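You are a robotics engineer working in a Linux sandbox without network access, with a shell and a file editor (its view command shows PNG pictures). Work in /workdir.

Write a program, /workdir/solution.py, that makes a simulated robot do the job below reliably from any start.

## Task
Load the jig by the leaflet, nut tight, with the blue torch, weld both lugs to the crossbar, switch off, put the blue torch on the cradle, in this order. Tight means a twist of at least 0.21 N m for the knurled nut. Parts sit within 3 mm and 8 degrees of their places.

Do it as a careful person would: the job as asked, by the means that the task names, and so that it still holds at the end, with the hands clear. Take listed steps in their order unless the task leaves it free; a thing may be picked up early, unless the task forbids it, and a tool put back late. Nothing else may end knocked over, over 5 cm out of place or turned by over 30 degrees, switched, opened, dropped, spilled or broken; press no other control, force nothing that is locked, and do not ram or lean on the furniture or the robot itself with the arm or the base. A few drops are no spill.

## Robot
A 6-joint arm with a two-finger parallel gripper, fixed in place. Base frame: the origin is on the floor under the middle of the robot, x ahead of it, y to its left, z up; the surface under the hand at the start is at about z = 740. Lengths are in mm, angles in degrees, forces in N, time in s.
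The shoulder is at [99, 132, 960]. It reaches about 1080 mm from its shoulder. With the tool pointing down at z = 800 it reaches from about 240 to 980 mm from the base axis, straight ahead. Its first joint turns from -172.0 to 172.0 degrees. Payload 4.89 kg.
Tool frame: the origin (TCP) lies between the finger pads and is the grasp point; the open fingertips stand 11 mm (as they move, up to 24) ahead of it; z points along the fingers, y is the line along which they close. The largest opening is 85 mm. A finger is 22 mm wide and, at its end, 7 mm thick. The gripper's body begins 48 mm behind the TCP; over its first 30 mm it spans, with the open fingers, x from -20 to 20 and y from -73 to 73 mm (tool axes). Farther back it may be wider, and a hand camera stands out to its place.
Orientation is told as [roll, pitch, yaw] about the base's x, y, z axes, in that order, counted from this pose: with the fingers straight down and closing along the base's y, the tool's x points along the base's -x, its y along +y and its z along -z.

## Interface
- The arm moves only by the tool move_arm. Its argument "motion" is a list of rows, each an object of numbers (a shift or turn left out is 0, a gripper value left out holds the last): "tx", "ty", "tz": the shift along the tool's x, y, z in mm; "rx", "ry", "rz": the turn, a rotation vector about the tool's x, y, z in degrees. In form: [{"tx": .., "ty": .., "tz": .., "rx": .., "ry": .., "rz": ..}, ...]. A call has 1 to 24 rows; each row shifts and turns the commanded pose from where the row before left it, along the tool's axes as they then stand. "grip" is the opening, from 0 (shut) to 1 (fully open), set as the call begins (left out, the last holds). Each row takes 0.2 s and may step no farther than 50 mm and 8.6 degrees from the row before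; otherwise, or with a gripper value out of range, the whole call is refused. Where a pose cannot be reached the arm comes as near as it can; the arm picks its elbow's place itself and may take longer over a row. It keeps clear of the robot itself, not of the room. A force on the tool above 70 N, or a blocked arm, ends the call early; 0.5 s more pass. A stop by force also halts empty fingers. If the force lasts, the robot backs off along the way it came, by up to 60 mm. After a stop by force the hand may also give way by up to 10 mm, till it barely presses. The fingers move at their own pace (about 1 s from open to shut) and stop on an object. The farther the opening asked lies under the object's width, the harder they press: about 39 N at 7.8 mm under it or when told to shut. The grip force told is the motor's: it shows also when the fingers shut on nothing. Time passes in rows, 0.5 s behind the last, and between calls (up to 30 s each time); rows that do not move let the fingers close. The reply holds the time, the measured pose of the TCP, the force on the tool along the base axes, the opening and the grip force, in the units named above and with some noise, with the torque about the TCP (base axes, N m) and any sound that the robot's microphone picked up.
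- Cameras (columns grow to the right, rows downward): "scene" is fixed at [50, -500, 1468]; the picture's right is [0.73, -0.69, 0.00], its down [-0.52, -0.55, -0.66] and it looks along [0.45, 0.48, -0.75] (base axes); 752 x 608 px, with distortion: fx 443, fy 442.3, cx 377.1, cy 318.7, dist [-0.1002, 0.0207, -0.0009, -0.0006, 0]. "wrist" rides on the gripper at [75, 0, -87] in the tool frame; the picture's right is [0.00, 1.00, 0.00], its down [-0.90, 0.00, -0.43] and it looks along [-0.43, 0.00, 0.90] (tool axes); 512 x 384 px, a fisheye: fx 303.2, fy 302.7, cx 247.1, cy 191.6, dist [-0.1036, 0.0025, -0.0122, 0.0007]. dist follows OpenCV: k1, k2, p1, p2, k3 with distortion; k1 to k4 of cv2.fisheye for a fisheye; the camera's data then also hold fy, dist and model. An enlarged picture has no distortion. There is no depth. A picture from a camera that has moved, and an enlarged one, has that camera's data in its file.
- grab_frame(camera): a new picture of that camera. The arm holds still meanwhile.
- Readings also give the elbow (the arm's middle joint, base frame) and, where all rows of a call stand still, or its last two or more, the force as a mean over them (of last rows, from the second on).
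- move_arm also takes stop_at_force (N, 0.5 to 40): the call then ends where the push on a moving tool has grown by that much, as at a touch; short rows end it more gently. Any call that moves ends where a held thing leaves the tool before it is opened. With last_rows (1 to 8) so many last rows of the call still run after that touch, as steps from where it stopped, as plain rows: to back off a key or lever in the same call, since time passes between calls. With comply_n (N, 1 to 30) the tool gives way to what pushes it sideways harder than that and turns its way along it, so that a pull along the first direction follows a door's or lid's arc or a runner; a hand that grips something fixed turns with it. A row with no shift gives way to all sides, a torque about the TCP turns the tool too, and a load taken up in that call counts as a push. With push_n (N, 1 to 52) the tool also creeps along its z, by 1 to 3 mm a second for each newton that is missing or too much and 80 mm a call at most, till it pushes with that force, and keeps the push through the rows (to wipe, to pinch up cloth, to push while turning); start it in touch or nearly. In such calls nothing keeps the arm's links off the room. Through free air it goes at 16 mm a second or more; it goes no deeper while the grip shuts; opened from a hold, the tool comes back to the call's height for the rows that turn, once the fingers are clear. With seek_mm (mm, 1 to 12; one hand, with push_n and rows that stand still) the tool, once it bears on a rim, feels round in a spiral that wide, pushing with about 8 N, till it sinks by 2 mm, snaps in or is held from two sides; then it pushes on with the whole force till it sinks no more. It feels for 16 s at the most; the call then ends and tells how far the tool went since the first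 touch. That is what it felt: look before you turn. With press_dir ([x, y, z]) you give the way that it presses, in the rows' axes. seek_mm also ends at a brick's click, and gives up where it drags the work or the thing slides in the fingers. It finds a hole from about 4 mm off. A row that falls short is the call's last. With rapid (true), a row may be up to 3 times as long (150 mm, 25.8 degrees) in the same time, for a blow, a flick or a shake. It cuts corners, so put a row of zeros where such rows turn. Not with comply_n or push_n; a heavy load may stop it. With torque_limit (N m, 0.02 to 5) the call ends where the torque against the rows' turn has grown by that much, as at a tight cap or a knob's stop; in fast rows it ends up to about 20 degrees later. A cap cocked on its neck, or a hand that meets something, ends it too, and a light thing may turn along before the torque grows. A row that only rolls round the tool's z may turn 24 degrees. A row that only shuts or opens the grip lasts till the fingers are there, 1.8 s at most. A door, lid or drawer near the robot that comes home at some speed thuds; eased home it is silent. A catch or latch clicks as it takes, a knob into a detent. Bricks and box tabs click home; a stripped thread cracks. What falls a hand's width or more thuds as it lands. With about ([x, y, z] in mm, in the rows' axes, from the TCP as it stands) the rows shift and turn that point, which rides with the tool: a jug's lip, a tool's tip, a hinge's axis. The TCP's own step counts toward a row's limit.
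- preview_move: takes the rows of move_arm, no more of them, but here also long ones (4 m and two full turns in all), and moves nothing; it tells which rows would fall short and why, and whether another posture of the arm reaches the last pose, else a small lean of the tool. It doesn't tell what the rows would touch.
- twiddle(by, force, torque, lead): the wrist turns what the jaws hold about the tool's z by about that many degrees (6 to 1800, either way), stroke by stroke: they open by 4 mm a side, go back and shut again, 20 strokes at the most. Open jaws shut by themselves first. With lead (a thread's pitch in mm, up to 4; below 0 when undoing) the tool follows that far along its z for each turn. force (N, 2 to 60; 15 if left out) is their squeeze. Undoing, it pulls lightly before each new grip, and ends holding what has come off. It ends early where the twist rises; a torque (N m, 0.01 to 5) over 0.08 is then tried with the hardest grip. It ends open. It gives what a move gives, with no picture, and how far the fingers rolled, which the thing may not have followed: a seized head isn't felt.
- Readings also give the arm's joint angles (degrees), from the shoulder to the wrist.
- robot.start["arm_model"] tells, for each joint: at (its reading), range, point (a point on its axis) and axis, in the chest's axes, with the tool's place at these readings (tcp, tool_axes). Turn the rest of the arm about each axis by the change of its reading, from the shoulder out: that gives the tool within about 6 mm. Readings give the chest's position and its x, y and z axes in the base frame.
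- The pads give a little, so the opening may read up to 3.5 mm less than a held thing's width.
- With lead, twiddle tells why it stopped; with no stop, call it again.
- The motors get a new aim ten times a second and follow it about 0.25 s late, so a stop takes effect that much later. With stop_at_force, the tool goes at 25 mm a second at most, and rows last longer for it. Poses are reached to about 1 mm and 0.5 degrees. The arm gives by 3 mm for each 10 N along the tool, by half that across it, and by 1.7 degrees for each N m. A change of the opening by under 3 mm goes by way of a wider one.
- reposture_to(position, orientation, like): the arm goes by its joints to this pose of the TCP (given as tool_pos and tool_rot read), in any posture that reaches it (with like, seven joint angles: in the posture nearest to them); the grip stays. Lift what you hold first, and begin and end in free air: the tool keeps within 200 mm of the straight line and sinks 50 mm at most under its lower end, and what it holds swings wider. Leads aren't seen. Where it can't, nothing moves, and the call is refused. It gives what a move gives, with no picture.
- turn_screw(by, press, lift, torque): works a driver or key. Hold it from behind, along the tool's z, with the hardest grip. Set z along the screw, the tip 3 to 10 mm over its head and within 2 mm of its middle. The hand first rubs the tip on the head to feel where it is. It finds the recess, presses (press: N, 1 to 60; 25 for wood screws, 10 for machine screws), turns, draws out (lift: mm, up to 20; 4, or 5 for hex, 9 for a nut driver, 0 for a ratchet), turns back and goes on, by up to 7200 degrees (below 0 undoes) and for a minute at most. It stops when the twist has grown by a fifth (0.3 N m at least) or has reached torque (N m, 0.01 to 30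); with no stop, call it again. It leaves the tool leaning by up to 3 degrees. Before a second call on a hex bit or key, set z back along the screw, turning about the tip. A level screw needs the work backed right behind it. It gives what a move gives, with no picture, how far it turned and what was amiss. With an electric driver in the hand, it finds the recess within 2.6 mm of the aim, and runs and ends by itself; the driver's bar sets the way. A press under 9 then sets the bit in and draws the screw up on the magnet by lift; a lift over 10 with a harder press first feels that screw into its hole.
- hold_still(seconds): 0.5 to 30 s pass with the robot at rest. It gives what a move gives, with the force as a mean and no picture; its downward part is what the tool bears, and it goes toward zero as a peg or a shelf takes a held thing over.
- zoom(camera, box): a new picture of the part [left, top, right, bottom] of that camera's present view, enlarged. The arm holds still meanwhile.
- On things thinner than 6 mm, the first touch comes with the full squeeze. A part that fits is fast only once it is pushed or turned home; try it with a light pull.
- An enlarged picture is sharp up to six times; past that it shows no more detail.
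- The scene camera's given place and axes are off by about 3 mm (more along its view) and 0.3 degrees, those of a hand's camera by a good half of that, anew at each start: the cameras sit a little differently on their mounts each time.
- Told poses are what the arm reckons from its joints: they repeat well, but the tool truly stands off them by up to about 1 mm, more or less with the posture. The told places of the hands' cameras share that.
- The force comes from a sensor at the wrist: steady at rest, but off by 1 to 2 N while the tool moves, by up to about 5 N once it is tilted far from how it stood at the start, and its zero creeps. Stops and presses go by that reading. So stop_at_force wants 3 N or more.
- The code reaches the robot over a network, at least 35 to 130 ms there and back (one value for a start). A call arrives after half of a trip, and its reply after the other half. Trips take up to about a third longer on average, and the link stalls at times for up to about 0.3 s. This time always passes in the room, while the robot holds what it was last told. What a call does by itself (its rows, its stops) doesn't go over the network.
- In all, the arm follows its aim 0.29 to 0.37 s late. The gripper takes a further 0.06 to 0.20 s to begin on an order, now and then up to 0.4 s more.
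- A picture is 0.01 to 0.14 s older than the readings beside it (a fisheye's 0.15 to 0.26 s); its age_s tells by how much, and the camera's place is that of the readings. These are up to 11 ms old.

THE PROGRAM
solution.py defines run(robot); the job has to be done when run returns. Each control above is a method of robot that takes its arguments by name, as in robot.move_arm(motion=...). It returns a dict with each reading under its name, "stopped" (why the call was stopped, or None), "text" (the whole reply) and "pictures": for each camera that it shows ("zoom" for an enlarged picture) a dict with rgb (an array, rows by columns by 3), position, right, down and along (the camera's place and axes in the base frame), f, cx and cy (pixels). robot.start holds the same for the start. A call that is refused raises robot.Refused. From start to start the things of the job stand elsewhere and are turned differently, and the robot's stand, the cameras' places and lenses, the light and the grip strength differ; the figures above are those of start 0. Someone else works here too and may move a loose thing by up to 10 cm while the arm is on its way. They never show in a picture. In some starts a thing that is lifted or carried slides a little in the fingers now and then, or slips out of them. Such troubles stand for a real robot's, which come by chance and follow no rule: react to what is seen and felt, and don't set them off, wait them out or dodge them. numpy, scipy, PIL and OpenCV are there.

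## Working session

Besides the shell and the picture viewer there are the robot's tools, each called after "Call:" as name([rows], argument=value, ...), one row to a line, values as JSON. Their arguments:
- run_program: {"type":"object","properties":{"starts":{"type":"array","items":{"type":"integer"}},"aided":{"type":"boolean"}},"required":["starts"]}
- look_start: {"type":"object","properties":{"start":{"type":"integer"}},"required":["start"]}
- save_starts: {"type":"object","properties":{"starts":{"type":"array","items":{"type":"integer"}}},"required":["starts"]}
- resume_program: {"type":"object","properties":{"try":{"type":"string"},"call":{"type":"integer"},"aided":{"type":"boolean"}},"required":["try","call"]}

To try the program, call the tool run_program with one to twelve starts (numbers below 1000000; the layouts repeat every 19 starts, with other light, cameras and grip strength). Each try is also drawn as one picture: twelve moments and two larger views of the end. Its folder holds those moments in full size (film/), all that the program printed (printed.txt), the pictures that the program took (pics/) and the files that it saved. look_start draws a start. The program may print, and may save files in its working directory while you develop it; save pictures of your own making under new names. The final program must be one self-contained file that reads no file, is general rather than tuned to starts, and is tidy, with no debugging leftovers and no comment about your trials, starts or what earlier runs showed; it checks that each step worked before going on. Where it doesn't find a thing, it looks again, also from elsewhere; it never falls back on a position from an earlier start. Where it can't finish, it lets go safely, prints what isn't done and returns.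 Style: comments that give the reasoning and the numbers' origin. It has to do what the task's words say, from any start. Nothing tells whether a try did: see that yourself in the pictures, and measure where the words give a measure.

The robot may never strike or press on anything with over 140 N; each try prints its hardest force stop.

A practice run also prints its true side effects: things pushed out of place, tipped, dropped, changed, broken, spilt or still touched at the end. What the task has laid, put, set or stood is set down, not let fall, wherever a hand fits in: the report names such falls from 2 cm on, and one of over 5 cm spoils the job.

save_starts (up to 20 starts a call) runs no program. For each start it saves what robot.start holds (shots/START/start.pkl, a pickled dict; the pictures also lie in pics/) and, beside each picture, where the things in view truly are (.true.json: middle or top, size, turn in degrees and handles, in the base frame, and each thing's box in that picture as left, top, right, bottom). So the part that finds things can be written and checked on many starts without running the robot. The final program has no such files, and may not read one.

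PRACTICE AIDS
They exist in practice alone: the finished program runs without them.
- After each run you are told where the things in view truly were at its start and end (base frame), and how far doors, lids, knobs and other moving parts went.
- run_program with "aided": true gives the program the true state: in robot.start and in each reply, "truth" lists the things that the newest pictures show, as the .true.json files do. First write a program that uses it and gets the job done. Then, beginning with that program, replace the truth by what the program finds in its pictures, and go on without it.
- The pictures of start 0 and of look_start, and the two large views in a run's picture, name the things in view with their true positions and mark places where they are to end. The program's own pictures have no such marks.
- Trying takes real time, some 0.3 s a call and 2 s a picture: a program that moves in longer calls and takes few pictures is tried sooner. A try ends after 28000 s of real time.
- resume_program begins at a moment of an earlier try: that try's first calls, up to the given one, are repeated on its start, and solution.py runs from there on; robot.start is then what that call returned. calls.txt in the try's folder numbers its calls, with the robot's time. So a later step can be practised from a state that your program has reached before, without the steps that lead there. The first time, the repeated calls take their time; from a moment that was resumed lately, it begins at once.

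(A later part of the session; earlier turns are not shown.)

```bash
cd /workdir && cat dev/src/3_vision.py dev/src/4_search.py
```

```text
# ---------------------------------------------------------------- seeing

# The hand camera on its mount, in the tool's frame (columns: right, down, along).
CAMERA = Pose((75, 0, -87.4), turn(Y * -25.55) @ turn(Z * 90))
CLEAR_EDGE = 0.04  # relative step of brightness per pixel that stands well above the grain


def pixels(lens, q):
    """Where points given in a camera's frame fall in its picture."""
    x = q[:, :2] / np.maximum(q[:, 2:], 1.0)
    r = np.linalg.norm(x, axis=1, keepdims=True) + 1e-9
    if lens.get("model") == "fisheye":
        a = np.arctan(r)
        x = x / r * a * np.polyval(np.r_[lens["dist"][::-1], 1], a * a)
    elif "dist" in lens:
        x = x * np.polyval(np.r_[lens["dist"][1::-1], 1], np.minimum(r * r, 3))
    return x * (lens["f"], lens.get("fy", lens["f"])) + (lens["cx"], lens["cy"])


def sample(image, uv):
    uv = uv.astype(np.float32)
    return cv2.remap(image, uv[..., 0], uv[..., 1], cv2.INTER_LINEAR)


def structure(rgb, blur):
    """Structure tensor of the colours, relative to the brightness round about: alike in bright and dim light."""
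    image = cv2.GaussianBlur(rgb.astype(np.float32), (0, 0), blur)
    level = cv2.GaussianBlur(image, (0, 0), 4) + 20
    gx, gy = (cv2.Sobel(image, cv2.CV_32F, i, 1 - i, scale=0.125) / level for i in (1, 0))
    return np.dstack([(gx * gx).mean(2), (gx * gy).mean(2), (gy * gy).mean(2)])


def edge_strength(tensor, nx, ny):
    """How much more the picture changes along the normal (nx, ny) than across it."""
    xx, xy, yy = tensor[..., 0], tensor[..., 1], tensor[..., 2]
    along = np.maximum(xx * nx * nx + 2 * xy * nx * ny + yy * ny * ny, 0)
    return np.maximum(np.sqrt(along) - 1.5 * np.sqrt(np.maximum(xx + yy - along, 0)), 0)


class Picture:
    def __init__(self, data, tool_position=None, opening=85.0, mount=CAMERA):
        """With tool_position it is the hand camera's; then its place follows from the tool's and the mount."""
        self.rgb, self.lens, self.opening = data["rgb"], data, opening
        axes = Rotation.from_matrix(np.c_[data["right"], data["down"], data["along"]]).as_matrix()
        self.camera = Pose(data["position"], axes)
        self.tensor = structure(self.rgb, 1.0)
        self.dim = np.percentile(self.rgb.max(2), 30) / 255  # about the brightness of the dark table
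        self.tool = None
        if tool_position is not None:
            self.tool = Pose(tool_position, axes @ CAMERA.R.T)
            self.camera = self.tool @ mount

    def project(self, points):
        return pixels(self.lens, self.camera.inverse(np.atleast_2d(points)))

    def pixel(self, point):
        """The size of a pixel there, in mm."""
        return norm(point - self.camera.p) / self.lens["f"]

    def shows(self, points, margin=4):
        uv = self.project(points)
        return ((uv > margin) & (uv < vec(*self.rgb.shape[1::-1]) - margin)).all(1)

    def plan(self, corner, size, step):
        """The xy plane of the pose `corner` as seen from above, and which of it is in view."""
        # The mapping is smooth, so every eighth point is enough.
        x, y = np.meshgrid(*(step * (np.arange(0, n, 8) + 3.5) for n in size))
        uv = self.project(corner(np.c_[x.ravel(), y.ravel(), np.zeros(x.size)])).reshape(*x.shape, 2)
        uv = cv2.resize(uv.astype(np.float32), None, fx=8, fy=8)[:size[1], :size[0]]
        return sample(self.rgb, uv), ((uv > 4) & (uv < np.float32(self.rgb.shape[1::-1]) - 4)).all(2)


class Sighting:
    """The edges of a shape that one picture should show, about where the shape is thought to be."""

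    def __init__(self, picture, shape, pose, others):
        self.picture = picture
        eye = picture.camera.p
        points, tangents = shape.edges(pose.inverse(eye))
        keep = picture.shows(pose(points))
        if keep.any():
            keep[keep] = ~Solids([(shape, pose)]).hide(pose(points[keep]), eye)
        self.own = max(1, keep.sum())
        if keep.any():
            hand = [(make(picture.opening), picture.tool) for make in (finger_shape, palm_shape)]
            keep[keep] = ~Solids(list(others) + hand).hide(pose(points[keep]), eye)
        self.points, self.tangents = points[keep], tangents[keep]

    def profiles(self, pose, reach):
        """Edge strength within `reach` mm across each edge; also the offsets in mm, and the planes' normals."""
        picture, points, tangents = self.picture, pose(self.points), self.tangents @ pose.R.T
        rays = points - picture.camera.p
        normals = unit(np.cross(tangents, rays))
        uv = picture.project(points)
        along = unit(picture.project(points + 0.1 * tangents) - uv)
        across = np.c_[-along[:, 1], along[:, 0]]
        per_mm = ((picture.project(points + 0.1 * normals) - uv) * across).sum(1) * 10
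        width = max(reach * np.median(np.abs(per_mm)), 1.0)
        steps = np.linspace(-width, width, 2 * math.ceil(2 * width) + 1)
        tensor = sample(picture.tensor, uv[:, None] + across[:, None] * steps[:, None])
        return edge_strength(tensor, across[:, :1], across[:, 1:]), steps / per_mm[:, None], normals

    def match(self, pose, reach, nearest=False):
        """For each edge point: how far along its normal the likeliest edge lies, and how much that counts."""
        strength, offsets, normals = self.profiles(pose, 1.3 * reach)
        before, at, after = strength[:, :-2], strength[:, 1:-1], strength[:, 2:]
        t = np.linspace(-1, 1, strength.shape[1])[1:-1]
        worth = np.sqrt(np.minimum(at, CLEAR_EDGE) if nearest else at) * (1 - 0.7 * t * t)
        worth *= (at >= before) & (at > after)
        i, k = np.arange(len(worth)), worth.argmax(1)
        a, b, c = before[i, k], at[i, k], after[i, k]
        between = np.clip(0.5 * (a - c) / np.minimum(a - 2 * b + c, -1e-6), -0.5, 0.5)
        offset = offsets[i, k + 1] + between * (offsets[:, 1] - offsets[:, 0])
        return offset, np.minimum(b / CLEAR_EDGE, 1) ** 2 * (worth[i, k] > 0), normals

    def score(self, pose):
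        """The share of the edges that the picture bears out, 0 to 1."""
        tolerance = max(0.5, 0.8 * self.picture.pixel(pose.p))
        offset, weight, _ = self.match(pose, 2 * tolerance, nearest=True)
        return float((np.sqrt(weight) * np.clip(2 - np.abs(offset) / tolerance, 0, 1)).mean())


def sightings(shape, pose, pictures, others):
    seen = [Sighting(picture, shape, pose, others) for picture in pictures]
    return [s for s in seen if len(s.points) >= max(12, 0.3 * s.own)]


def equations(seen, pose, reach):
    """Weighted linear equations for a small shift and turn (radians, about its origin) of a shape."""
    for s in seen:
        offset, weight, normals = s.match(pose, reach)
        points = pose(s.points)
        pixel = s.picture.pixel(pose.p)
        # The errors within a picture go together, so a whole picture counts like one fine measurement.
        weight = np.sqrt(weight / (1 + (offset / max(reach / 2, pixel)) ** 2) / len(offset)) / (0.03 + 0.15 * pixel)
        yield s, points, normals * weight[:, None], offset * weight


def fit(shape, pose, pictures, others=(), slack=(5, 5, 1, 1, 1, 10), axes=np.eye(3), reaches=(3, 1.5, 0.8)):
    """Fit a shape to pictures. `slack`: how far its place and turn may be off along and about `axes`.

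    Returns the pose and the share of its edges that the pictures bear out.
    """
    prior = np.kron(np.eye(2), axes.T) / np.r_[slack[:3], np.radians(slack[3:])][:, None]
    start = pose
    for reach in reaches:
        seen = sightings(shape, pose, pictures, others)
        if not seen:
            return pose, 0.0
        for _ in range(3):
            A = [prior]
            b = [prior @ np.r_[start.p - pose.p, np.radians(turn_of(start.R @ pose.R.T))]]
            for _, points, normals, offset in equations(seen, pose, reach):
                A.append(np.c_[normals, np.cross(points - pose.p, normals)])
                b.append(offset)
            step = np.linalg.lstsq(np.vstack(A), np.concatenate(b), rcond=None)[0]
            pose = Pose(pose.p + step[:3], turn(np.degrees(step[3:])) @ pose.R)
    return pose, float(np.average([s.score(pose) for s in seen], weights=[len(s.points) for s in seen]))


def calibrate(shape, pose, pictures, mount):
    """Fit a level shape and the hand camera's mount together, from pictures taken all round it."""
    # The mount is told to within about 2 mm and 0.2 degrees.
    prior = np.diag(np.r_[0, 0, 0, 1e4, 1e4, 0, [1 / 3] * 3, [1 / math.radians(0.4)] * 3])
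    for reach in (6, 4, 2, 1.2, 0.8):
        seen = sightings(shape, pose, pictures, ())
        for _ in range(3):
            A = [prior]
            b = [prior @ np.r_[[0] * 6, CAMERA.p - mount.p, np.radians(turn_of(CAMERA.R @ mount.R.T))]]
            for s, points, normals, offset in equations(seen, pose, reach):
                R, eye = s.picture.tool.R, s.picture.camera.p
                A.append(np.c_[normals, np.cross(points - pose.p, normals),
                               -normals @ R, -np.cross(points - eye, normals) @ R])
                b.append(offset)
            step = np.linalg.lstsq(np.vstack(A), np.concatenate(b), rcond=None)[0]
            pose = Pose(pose.p + step[:3], turn(np.degrees(step[3:6])) @ pose.R)
            mount = Pose(mount.p + step[6:9], turn(np.degrees(step[9:])) @ mount.R)
            for picture in pictures:
                picture.camera = picture.tool @ mount
    return pose, mount, min((s.score(pose) for s in seen), default=0.0)


# ---------------------------------------------------------------- searching

# Hue from, hue to, least and most saturation of the things' colours, with room for the cameras' casts.
COLOURS = {"blue": (195, 240, 0.35, 1), "red": (340, 372, 0.35, 1), "copper": (12, 40, 0.28, 1),
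           "brass": (37, 80, 0.25, 1), "grey": (0, 360, 0, 0.33), "shiny": (0, 360, 0, 0.33)}
BINS = 8  # directions of edges told apart in a search
CELL = 2.0


def colour_masks(rgb, dim):
    hue, saturation, value = cv2.split(cv2.cvtColor(rgb.astype(np.float32) / 255, cv2.COLOR_RGB2HSV))
    masks = {name: ((hue - a) % 360 <= b - a) & (saturation >= least) & (saturation <= most)
             for name, (a, b, least, most) in COLOURS.items()}
    masks["brass"] |= (hue > 45) & (hue < 100) & (saturation > 0.1) & (value > 0.92)  # in a glare
    masks["shiny"] &= value > 1.35 * dim
    return masks


def colour_share(shape, pose, pictures, others):
    """The share of a shape's visible surface that has its colour."""
    points, hits = pose([point for _, point in shape.spots]), []
    for picture in pictures:
        hidden = Solids([(shape, pose), *others]).hide(points, picture.camera.p)
        masks = colour_masks(sample(picture.rgb, picture.project(points)[None]), picture.dim)
        hits += [masks[shape.spots[i][0]][0, i] for i in np.flatnonzero(picture.shows(points) & ~hidden)]
    return float(np.mean(hits)) if hits else 0.0


class Overview:
    """Pictures laid together as seen from above, to try a shape's outline at every place at once.

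    At each height the pictures agree only about the edges that truly lie at that height.
    """

    def __init__(self, pictures, centre, half, R=np.eye(3)):
        """It covers `half` round the centre, along the axes R."""
        self.pictures = pictures
        self.size = 2 * np.ceil(np.ones(2) * half / CELL).astype(int)
        self.frame = Pose(np.r_[centre[:2], 0], R) @ Pose(np.r_[-self.size * CELL / 2, 0])
        self.flat = [self._flatten(picture) for picture in pictures]
        self.layers = {}

    def _flatten(self, picture):
        """One picture on the table's plane: a map for each edge direction and colour, and its weight."""
        camera = self.frame.inverse @ picture.camera
        eye, n = camera.p, 2 * min(400, int(self.size.max() * CELL / 2) + 60)
        middle = eye[:2] + camera.axis[:2] * (TABLE - eye[2]) / camera.axis[2]
        low = middle - n / 2
        rgb, inside = picture.plan(self.frame @ Pose(np.r_[low, TABLE]), (n, n), 1.0)
        x, y = np.meshgrid(*(np.arange(n, dtype=np.float32) + np.float32(low[i] - eye[i]) for i in (0, 1)))
        steep = 1 / (1 + (x * x + y * y) / np.float32(eye[2] - TABLE) ** 2)
        weight = cv2.erode(inside.astype(np.uint8), np.ones((5, 5))) * steep ** 3

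        def shrunk(values):
            return cv2.resize(255 * values * weight, (n // 2, n // 2), interpolation=cv2.INTER_AREA).astype(np.uint8)

        tensor, maps = structure(rgb, 1.0), []
        for a in np.arange(BINS) * math.pi / BINS:
            strength = edge_strength(tensor, np.float32(-math.sin(a)), np.float32(math.cos(a)))
            maps.append(shrunk(cv2.dilate(strength / (strength + CLEAR_EDGE), np.ones((2, 2)))))
        maps += [shrunk(mask.astype(np.float32)) for mask in colour_masks(rgb, picture.dim).values()]
        return eye, low + 0.5, maps + [shrunk(1)]

    def layer(self, z, channel):
        z = 4 * round(z / 4)
        if (z, channel) not in self.layers:
            total = np.zeros(self.size[::-1], np.float32)
            for eye, low, maps in self.flat:
                scale = (eye[2] - TABLE) / max(eye[2] - z, 1)
                warp = np.c_[scale * np.eye(2), (eye[:2] * (1 - scale) - low) / CELL]
                total += cv2.warpAffine(maps[channel], warp, tuple(map(int, self.size)),
                                        flags=cv2.INTER_LINEAR | cv2.WARP_INVERSE_MAP)
            self.layers[z, channel] = (total + 3 if channel == -1 else
                                       (255 * total / self.layer(z, -1)).astype(np.uint8))
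        return self.layers[z, channel]

    def _sum(self, points, channels):
        w, h = self.size
        total = np.zeros((h, w), np.uint16)
        for (x, y, z), channel in zip(points, channels):
            i, j = round(x / CELL), round(y / CELL)
            if abs(i) < w and abs(j) < h:
                part = self.layer(z, channel)[max(j, 0):h + min(j, 0), max(i, 0):w + min(i, 0)]
                total[max(-j, 0):h - max(j, 0), max(-i, 0):w - max(i, 0)] += part
        return total / np.float32(255 * max(1, len(points)))

    def guesses(self, shape, rest, z, yaws):
        """Poses of a shape at height z, turned from upright by `rest`, the likeliest first."""
        eye, solids = 1e4 * rest[2], Solids([(shape, Pose())])
        points, tangents = shape.edges(eye)
        keep = np.flatnonzero(~solids.hide(points, eye) & (np.abs(tangents @ rest[2]) < 0.9))
        keep = keep[::len(keep) // 120 + 1]
        spots = np.array([point for _, point in shape.spots])
        shown = np.flatnonzero(~solids.hide(spots, eye))
        colours = [BINS + list(COLOURS).index(shape.spots[i][0]) for i in shown]
        tried = [Pose(Z * z, self.frame.R.T @ turn(Z * yaw) @ rest) for yaw in yaws]
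        best, which = np.zeros(self.size[::-1], np.float32), np.zeros(self.size[::-1], int)
        for k, pose in enumerate(tried):
            t = tangents[keep] @ pose.R.T
            bins = np.round(np.arctan2(t[:, 1], t[:, 0]) * BINS / math.pi).astype(int) % BINS
            score = self._sum(pose(points[keep]), bins) * (0.2 + self._sum(pose(spots[shown]), colours))
            which[score > best] = k
            best = np.maximum(best, score)
        for _ in range(80):
            j, i = np.unravel_index(best.argmax(), best.shape)
            if best[j, i] < 0.08:
                break
            yield self.frame @ tried[which[j, i]].shifted(CELL * vec(i, j, 0))
            cv2.circle(best, (int(i), int(j)), 5, 0, -1)


def all_round(shape, sweep=360):
    """Yaws so close together that no point of the outline is over 3 mm from its place."""
    return np.linspace(0, sweep, max(12, round(math.radians(sweep) * shape.radius / 6)), endpoint=False)


def best_views(pictures, shape, pose, count=4):
    """The pictures that show most of a shape, the nearest first."""
    points = pose(shape.points[::4])
    worth = [picture.shows(points).mean() / picture.pixel(pose.p) for picture in pictures]
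    return [pictures[i] for i in np.argsort(worth)[::-1][:count] if worth[i] > 0]


def confirm(shape, guess, pictures, others):
    """Fit a guess; the score joins its edges and its colour."""
    views = best_views(pictures, shape, guess)
    lean = 1 if angle(guess.axis, Z) < 5 else 10
    pose, score = fit(shape, guess, views, others, (5, 5, 1, lean, lean, 10), reaches=(4, 2, 1))
    return score and score * min(1.0, 0.2 + colour_share(shape, pose, views, others)), pose


def could_rest(part, pose, room):
    """Whether a part could be there: it neither cuts into anything nor hangs in the air, give or take 6.5 mm."""
    points = pose(part.body)
    return abs(min(room.distance(points).min(), points[:, 2].min() - TABLE)) < 6.5


def candidates(part, overview, others, count):
    """Scored poses of a part in every way that it may rest, on the table or on a board or the jig."""
    room = Solids(others)
    for rest, floor in itertools.product(part.rests, (TABLE, TABLE + 15)):
        upright = rest[2, 2] > 0.99
        yaws = [0] if upright and part.round else all_round(part, 180 if part in (BAR, STRAP, BUSH) else 360)
        guesses = overview.guesses(part, rest, floor - (part.body @ rest[2]).min(), yaws)
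        for guess in itertools.islice((g for g in guesses if could_rest(part, g, room)), count):
            score, pose = confirm(part, guess, overview.pictures, others)
            if could_rest(part, pose, room):
                yield score * (1 if upright else 0.9), part, pose


def find_fixtures(overview, jig):
    """The boards, the leaflet and the torch on its cradle, as (shape, pose); None if the torch isn't seen."""
    found = [(JIG, jig)]
    facing = heading(jig.R[:, 0]) - 90 + np.arange(-45, 45, 1.5)  # the leaflet faces the jig
    for shape, z, yaws in ((PIN_BOARD, TABLE + 12, None), (LUG_BOARD, TABLE + 12, None),
                           (LEAFLET, TABLE, facing), (TORCH, TABLE + 95, None)):
        guesses = overview.guesses(shape, np.eye(3), z, all_round(shape) if yaws is None else yaws)
        score, pose = max((confirm(shape, guess, overview.pictures, found) for guess in itertools.islice(guesses, 4)),
                          key=lambda c: c[0], default=(0, None))
        if score > 0.15:
            found.append((shape, pose))
        elif shape is TORCH:
            return None
    return found + [(LEAD, pose), (CRADLE, pose)]


def find_parts(overview, wanted, earlier, others, false):
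    """The likeliest places of the wanted parts ({part: how many}), as (part, pose), the surest first.

    `earlier` places are tried too; `false` tells where a part only seems to be.
    """
    found = []
    for count in (4, 12):
        short = [part for part in wanted if sum(p is part for p, _ in found) < wanted[part]]
        known = others + found
        options = [c for part in short for c in candidates(part, overview, known, count if part.round else count // 2)]
        for part, pose in earlier:
            score, pose = confirm(part, pose, overview.pictures, known)
            options.append((score, part, pose))
        for score, part, pose in sorted(options, key=lambda c: -c[0]):
            if (score > 0.38 and sum(p is part for p, _ in found) < wanted.get(part, 0) and not false(part, pose)
                    and Solids(found).distance(pose(part.body)).min() > -3
                    and all(norm(pose.p - other.p) > 8 for _, other in found)):
                found.append((part, pose))
    return found


def squared(part, pose):
    """The same pose, made exactly upright if it nearly is, and with a round part's x axis level."""
    R = min((pose.R @ like for like in part.likes), key=lambda R: -round(R[2, 2], 3))
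    tilt = angle(R[:, 2], Z)
    if part.round:
        return Pose(pose.p, turn(Z * (heading(R[:, 2]) + 90)) @ turn(X * tilt) if tilt > 3 else np.eye(3))
    return Pose(pose.p, R if tilt > 3 else swing(R[:, 2], Z) @ R)


def pinpoint(part, guess, pictures, others):
    """A part's pose and score from close pictures, whichever way it rests near the guess."""
    def polish(pose, lean):
        pose, rise = fit(part, pose, pictures, others, (3, 3, 3, lean, lean, 8))[0], 2
        height = pose(part.body)[:, 2].min() - TABLE
        if height < 5:  # the table's height is better known than two pictures can tell it
            pose, rise = pose.shifted(-height * Z), 0.1
        pose, score = fit(part, pose, pictures, others, (2, 2, rise, lean / 3, lean / 3, 3), reaches=(1.5, 0.8))
        return squared(part, pose), score * min(1.0, 0.3 + colour_share(part, pose, pictures, others))

    options = [confirm(part, guess, pictures, others)]
    if options[0][0] < 0.75 and part.round:
        overview = Overview(pictures, guess.p, 40)
        options += [(score, pose) for score, _, pose in candidates(part, overview, others, 3)]
    pose = squared(part, max(options, key=lambda o: o[0])[1])
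    leaning = polish(pose, 8)
    if pose.axis[2] > 0.95:
        # A flat part's tilt is hard to tell, and it is seldom tilted.
        upright = polish(Pose(pose.p, swing(pose.axis, Z) @ pose.R), 0.1)
        if upright[1] > leaning[1] - 0.05:
            return upright
    return leaning


def spot_jig(picture):
    """A rough pose of the jig: two yellow rings 170 apart, and the yellow label that tells its ends apart."""
    low, step = vec(-400, -1100), 1.5
    rgb = picture.plan(Pose(np.r_[low, TABLE + 16]), (1067, 1467), step)[0].astype(np.float32)
    yellow = (np.minimum(rgb[..., 0], rgb[..., 1]) - rgb[..., 2]) / (rgb.max(2) + 15) > 0.27
    _, _, stats, centres = cv2.connectedComponentsWithStats(
        cv2.morphologyEx(yellow.astype(np.uint8), cv2.MORPH_CLOSE, np.ones((5, 5))))
    area = stats[:, cv2.CC_STAT_AREA] * step ** 2
    blobs = centres[(area > 120) & (area < 900)] * step + low
    found = []
    for a, b in itertools.permutations(blobs, 2):
        if abs(norm(b - a) - 170) < 8:
            pose = Pose(np.r_[(a + b) / 2, TABLE + 16], turn(Z * heading(b - a)))
            label = np.linalg.norm(blobs - pose((-112, 40, 0))[:2], axis=1).min()
            found.append((label + abs(norm(b - a) - 170), pose))
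    error, pose = min(found, key=lambda f: f[0], default=(math.inf, None))
    return pose if error < 12 else None


def in_fingers(shape, expected, picture, others):
    """The pose and score of a held thing. The pads centre it; it can only slide and pivot between them."""
    tool = picture.tool

    def refine(guess, slide, pivot):
        return fit(shape, guess, [picture], others, (slide, 0.4, slide, 0.4, pivot, 0.4), tool.R, (2, 1, 0.6))

    pose, score = refine(expected, 1.2, 0.6)
    if score < 0.7:
        down = unit(-Z + tool.R[2, 1] * tool.R[:, 1])
        for drop, pivot in itertools.product((0, 3, 6, 10, 14), (0, 5, -5, 12, -12)):
            R = turn(tool.R[:, 1] * pivot)
            other, worth = refine(Pose(tool.p + R @ (expected.p - tool.p) + drop * down, R @ expected.R), 2, 4)
            if worth > score + 0.05:
                pose, score = other, worth
    return pose, score


def glow(picture, points):
    """The share of these points at which the metal glows."""
    near = np.array([sample(picture.rgb, picture.project(points + step)[None])[0] for step in ring(1.5, 0)], float)
    return float(((near[..., 0] > 170) & (near[..., 0] > 1.9 * near[..., 2])).any(0).mean())
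```

```bash
cd /workdir && cat dev/src/5_arm.py dev/src/6_plan.py
```

```text
# ---------------------------------------------------------------- the arm

# From the arm's model: the first joint's place, the wrist's offset from it, and the lengths of the links.
BASE, SIDESTEP, UPPER_ARM, FOREARM, WRIST, HAND = vec(60, 0, 960), 134, 425, 392, 100, 242
TOUCH = 6  # a push that the wrist's sensor tells safely from its own noise


class Upset(Exception):
    """Something didn't go as planned; the step has to begin again with a fresh look."""


class Lost(Upset):
    """A thing isn't where it was thought to be."""


def posture(tool):
    """First joint, last joint and points along wrist and forearm, elbow up; None if out of easy reach."""
    wrist = tool.p - HAND * tool.axis - BASE
    if norm(wrist[:2]) < 230:
        return None
    first = heading(wrist) - math.degrees(math.asin(SIDESTEP / norm(wrist[:2])))
    out, side = turn(Z * first).T[:2]
    link = unit(np.cross(tool.axis, side))
    knee = wrist - WRIST * link - SIDESTEP * side
    bend = (knee @ knee - UPPER_ARM ** 2 - FOREARM ** 2) / (2 * UPPER_ARM * FOREARM)
    last = math.degrees(math.atan2(tool.R[:, 0] @ np.cross(link, tool.axis), -tool.R[:, 0] @ link))
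    if not -0.93 < bend < 0.993 or abs(first) > 165 or abs(last) > 170 or abs(tool.axis @ side) > 0.9:
        return None
    shoulder = math.atan2(knee @ out, knee[2]) - math.atan2(FOREARM * math.sqrt(1 - bend ** 2),
                                                            UPPER_ARM + FOREARM * bend)
    elbow = UPPER_ARM * (math.sin(shoulder) * out + math.cos(shoulder) * Z)
    chain = [wrist, wrist - WRIST * link, knee, knee + 0.3 * (elbow - knee)]
    return first, last, BASE + np.array(chain + [(a + b) / 2 for a, b in zip(chain, chain[1:])])


def between(a, b, step):
    """The poses of the rows from a to b. The tool turns the way round that the last joint allows."""
    def lean_and_yaw(tool):
        lean = swing(-Z, tool.axis)
        yaw, joints = heading(-lean.T @ tool.R[:, 0]), posture(tool)
        middle = joints[0] - joints[1] if joints else heading(tool.p)
        return np.r_[turn_of(lean), middle + wrap(yaw - middle)]

    first, last = lean_and_yaw(a), lean_and_yaw(b)
    if norm(turn_of(b.R @ a.R.T)) < 5 and norm(b.p - a.p) < 150:
        last[3] = first[3] + wrap(last[3] - first[3])
    rows = max(1, math.ceil(norm(b.p - a.p) / step), math.ceil((norm((last - first)[:3]) + abs(last - first)[3]) / 8))
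    poses = []
    for t in np.arange(1, rows + 1) / rows:
        angles = first + t * (last - first)
        poses.append(Pose(a.p + t * (b.p - a.p), turn(angles[:3]) @ tool_down(angles[3])))
    return poses


def one_row(a, b):
    return norm(b.p - a.p) < 49.5 and norm(turn_of(b.R @ a.R.T)) < 8.5


class Arm:
    def __init__(self, robot):
        self.robot, self.reading = robot, robot.start
        self.lens = robot.start["pictures"]["wrist"]
        self.mount = CAMERA

    @property
    def pose(self):
        rotation = Rotation.from_euler("xyz", self.reading["tool_rot"], degrees=True)
        return Pose(self.reading["tool_pos"], rotation.as_matrix() @ tool_down(0))

    @property
    def opening(self):
        return self.reading["opening"]

    def follow(self, poses, rest=0, **options):
        """Go through the poses, a row each, then stand still for `rest` rows. Tells why it stopped, if it did."""
        poses = list(poses) + list(poses[-1:]) * rest
        while poses:
            # A call begins where the arm truly is, which may be a little short of the last row.
            if not one_row(self.pose, poses[0]):
                poses[:1] = between(self.pose, poses[0], 40)
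            rows = []
            for a, b in zip([self.pose] + poses, poses[:24]):
                step = a.inverse @ b
                rows.append(dict(zip(("tx", "ty", "tz", "rx", "ry", "rz"), np.r_[step.p, turn_of(step.R)].tolist())))
            self.reading = self.robot.move_arm(motion=rows, **options)
            if self.reading["stopped"]:
                return self.reading["stopped"]
            del poses[:24]
        return None

    def move(self, target, step=40, **options):
        return self.follow(between(self.pose, target, step), **options)

    def feel(self, target, force=TOUCH, step=5):
        """Go slowly, and stop at a touch."""
        return self.move(target, step, stop_at_force=force)

    def grip(self, opening):
        self.reading = self.robot.move_arm(motion=[{"tx": 0}], grip=opening / 85)

    def picture(self, point, half):
        """An enlarged picture that reaches about `half` mm round a point."""
        q = (self.pose @ self.mount).inverse(point)
        size = vec(*self.lens["rgb"].shape[1::-1])
        reach = np.clip(self.lens["f"] * math.atan(half / norm(q)), 30, size.min() / 2 - 1)
        centre = np.clip(pixels(self.lens, q[None])[0], reach, size - reach)
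        box = [int(round(edge)) for edge in (*(centre - reach), *(centre + reach))]
        data = self.robot.zoom(camera="wrist", box=box)["pictures"]["zoom"]
        return Picture(data, self.pose.p, self.opening, self.mount)


# ---------------------------------------------------------------- planning

CRUISE = TABLE + 105  # nothing that moves across the table hangs lower: a pin on the jig stands 91 high
SIGHT = turn(Y * -11) @ Z  # a line of sight in the tool's frame, midway between the fingers and the picture's top


def lowest(tool, points):
    balls = tool(HAND_BALLS[:, :3])[:, 2] - HAND_BALLS[:, 3]
    return min(tool(points)[:, 2].min(), balls.min())


def clearance(tool, points, room):
    """How far the arm and these points of the tool's frame keep from everything; -inf if out of reach."""
    joints = posture(tool)
    if joints is None:
        return -math.inf
    centres = np.vstack([tool(HAND_BALLS[:, :3]), joints[2]])
    radii = np.r_[HAND_BALLS[:, 3], [65] * len(joints[2])]
    gap = min(lowest(tool, points) - TABLE, (np.minimum(room.distance(centres, 90), centres[:, 2] - TABLE) - radii).min())
    return gap if gap < 0 else min(gap, room.distance(tool(points)).min())


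def way_out(tool, points, room):
    """The least gap on the way from a pose up to cruising height, and its end.

    Straight up is best; beside tall things and at the end of the arm's reach a slanting way is taken.
    """
    rise, best = CRUISE - lowest(tool, points), (-math.inf, tool)
    if rise < 2:
        return 20, tool
    for slant in [Z] + ring(0.5, 1) + ring(1.2, 1):
        top = tool.shifted(rise * slant)
        gap = posture(top) and min(clearance(pose, points, room) for pose in between(tool, top, 12)[::-1])
        if gap and gap > best[0] + 2:
            best = (gap, top)
        if best[0] > 4:
            break
    return best


def route(start, target, points, room):
    """Rows from start across to the target: as low as is clear, and drawn in where the reach ends."""
    def above(tool, z, pull):
        return Pose(np.r_[tool.p[:2] - pull * unit(tool.p[:2]), max(z, tool.p[2])], tool.R)

    turning = between(start, Pose(start.p, target.R), 40)
    safe = CRUISE + max(tool.p[2] - lowest(tool, points) for tool in [start] + turning)
    best = (-math.inf, None)
    for rise, pull in itertools.product((0, 40, 90, 160, 260), (0, 60, 160)):
        z = max(safe, min(start.p[2], target.p[2])) + rise
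        stops = [start, above(start, z, pull), above(target, z, pull), target]
        legs = [between(a, b, 40) if norm(a.p - b.p) + norm(turn_of(a.R @ b.R.T)) > 1 else []
                for a, b in zip(stops, stops[1:])]
        # The ends were checked when they were chosen; the way across has to keep well clear.
        gap = min([clearance(tool, points, room) + 8 for tool in legs[0] + legs[2] + legs[1][-1:]]
                  + [clearance(tool, points, room) for tool in legs[1][:-1]] + [20])
        if gap > best[0]:
            best = (gap, (legs[0] + legs[1] + legs[2])[:-1] + [target])
        if gap >= 10:
            break
    if best[0] < 3:
        raise Upset("no clear way for the arm")
    return best[1]


def cheapest(options, extra):
    """The option with the least sum of its own cost and a dearer one, worked out only as far as needed."""
    best = (math.inf, None)
    for cost, option in sorted(options, key=lambda o: o[0]):
        if cost >= best[0]:
            break
        total = cost + extra(option)
        if total < best[0]:
            best = (total, option)
    return best


def wrist_cost(tool, last=0.0):
    """For turning the last joint from `last`, and for coming near its ends."""
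    joints = posture(tool)
    if joints is None or abs(joints[1]) > 155:
        return math.inf
    return abs(joints[1] - last) / 600 + (max(0, abs(joints[1]) - 110) / 60) ** 2


def lean_cost(tool):
    lean = angle(tool.axis, -Z)
    return math.inf if lean > 62 else (lean / 40) ** 2 + (tool.R[2, 1] / 0.3) ** 2


def crowding(tool, openings, room, rise):
    """The cost of the hand standing there, going straight up by `rise` and on from there: infinite if it touches."""
    wide = hand_points(max(openings))
    if any(clearance(tool, hand_points(opening), room) < 1.5 for opening in openings):
        return math.inf
    gap = min(clearance(tool.shifted(Z * up), wide, room) for up in np.linspace(7, rise, 4))
    if gap >= 2:
        gap = min(gap, way_out(tool.shifted(Z * rise), wide, room)[0])
    return math.inf if gap < 2 else (max(0, 8 - gap) / 4) ** 2


def headroom(part, grip, pose):
    """How far the hand has to rise from this grip to be clear of the part."""
    return pose(part.body)[:, 2].max() + 8 - (pose @ grip)(hand_points(part.width + 8))[:, 2].min()


def viewpoint(point, yaw, pitch, distance, side=0):
    """The tool's pose from which the camera sees a point from that far, and `side` degrees from straight ahead."""
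    R = tool_down(yaw, pitch)
    return Pose(point - distance * R @ turn(X * side) @ SIGHT - R @ CAMERA.p, R)


def stereo_views(points, distance, room, last):
    """Two poses from which the camera sees these points from 32 degrees apart, with little in between."""
    def blocking(pair):
        if min(clearance(tool, hand_points(85), room) for tool in pair) < 12:
            return math.inf
        return 3 * sum(room.hide(points, (tool @ CAMERA).p).mean() for tool in pair)

    centre, options = (points.min(0) + points.max(0)) / 2, []
    for yaw, pitch in itertools.product(range(0, 360, 30), (-5, 10, -20, -35)):
        pair = [viewpoint(centre, yaw, pitch, distance, side) for side in (16, -16)]
        options.append((sum(wrist_cost(tool, last) for tool in pair) + abs(pitch + 5) / 100, pair))
    pair = cheapest(options, blocking)[1]
    if pair is None:
        raise Upset("no place to look from")
    return pair


@functools.lru_cache(None)
def grips(part):
    """Ways to grip a part, as (cost, the tool in the part's frame); the pads close along the part's y."""
    found, tip, own = [], fingertip(part.width), Solids([(part, Pose())])
    yaws, pitches = ([0], np.arange(-120, 121, 7.5)) if part.round else ((0, 180), (0, 10, -10, 20, -20))
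    for yaw, pitch, (rank, bite) in itertools.product(yaws, pitches, enumerate(part.bites)):
        for deeper in (0, -2, 2, 5) if abs(pitch) > 20 else [0]:
            R = tool_down(yaw, pitch)
            tool = Pose(bite - (tip - deeper) * R[:, 2], R)
            x, _, z = tool.inverse(part.flank).T
            share = min(1.0, ((abs(x) < 11) & (z < tip) & (z > tip - 37)).sum() / part.full)
            if share > 0.35 and own.distance(tool(hand_points(part.width + 4))).min() > 1.9:
                found.append((3 * (1 - share) ** 2 + 0.04 * rank, tool))
    return found


def spins(part):
    return [Pose(R=turn(Z * a)) for a in range(0, 360, 15)] if part.round else [Pose()]


def pick_options(part, pose, last):
    """Grips on a part where it is, as (cost, (the part's pose, the grip, the opening to come with))."""
    corners = grid((-11, 11), [0], [fingertip(part.width)])
    for start, (cost, grip) in itertools.product([pose @ spin for spin in spins(part)], grips(part)):
        tool = start @ grip
        cost += lean_cost(tool)
        if cost < math.inf and tool(corners)[:, 2].min() > TABLE + 1.4:
            cost += wrist_cost(tool, last)
            for play, tight in ((16, 0), (8, 0.8)):
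                yield cost + tight, (start, grip, part.width + play)


def plan_place(part, grip, goals, room):
    """The cost and the pose of the best way to have a part in this grip at one of the goals."""
    options = [(lean_cost(goal @ grip) + wrist_cost(goal @ grip), goal) for goal in goals
               if goal.R[2] @ grip.axis < -0.45]
    openings = (part.width, part.width + 8)
    return cheapest(options, lambda goal: crowding(goal @ grip, openings, room, headroom(part, grip, goal)))


def alike(part, pose):
    return [pose @ spin @ Pose(R=like) for spin in spins(part) for like in part.likes]


Plan = collections.namedtuple("Plan", "cost start grip opening goal")


def plan_carry(part, pose, goals, room, last):
    """A grip that is clear both where the part is and at one of the goals, or None. `last`: the last joint now."""
    placing = functools.lru_cache(None)(lambda grip: plan_place(part, grip, goals, room))

    def rest_of_cost(option):
        start, grip, opening = option
        cost = crowding(start @ grip, (part.width, opening), room, headroom(part, grip, start))
        return cost if cost == math.inf else cost + placing(grip)[0]

    cost, option = cheapest(pick_options(part, pose, last), rest_of_cost)
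    return option and Plan(cost, *option, placing(option[1])[1])
```

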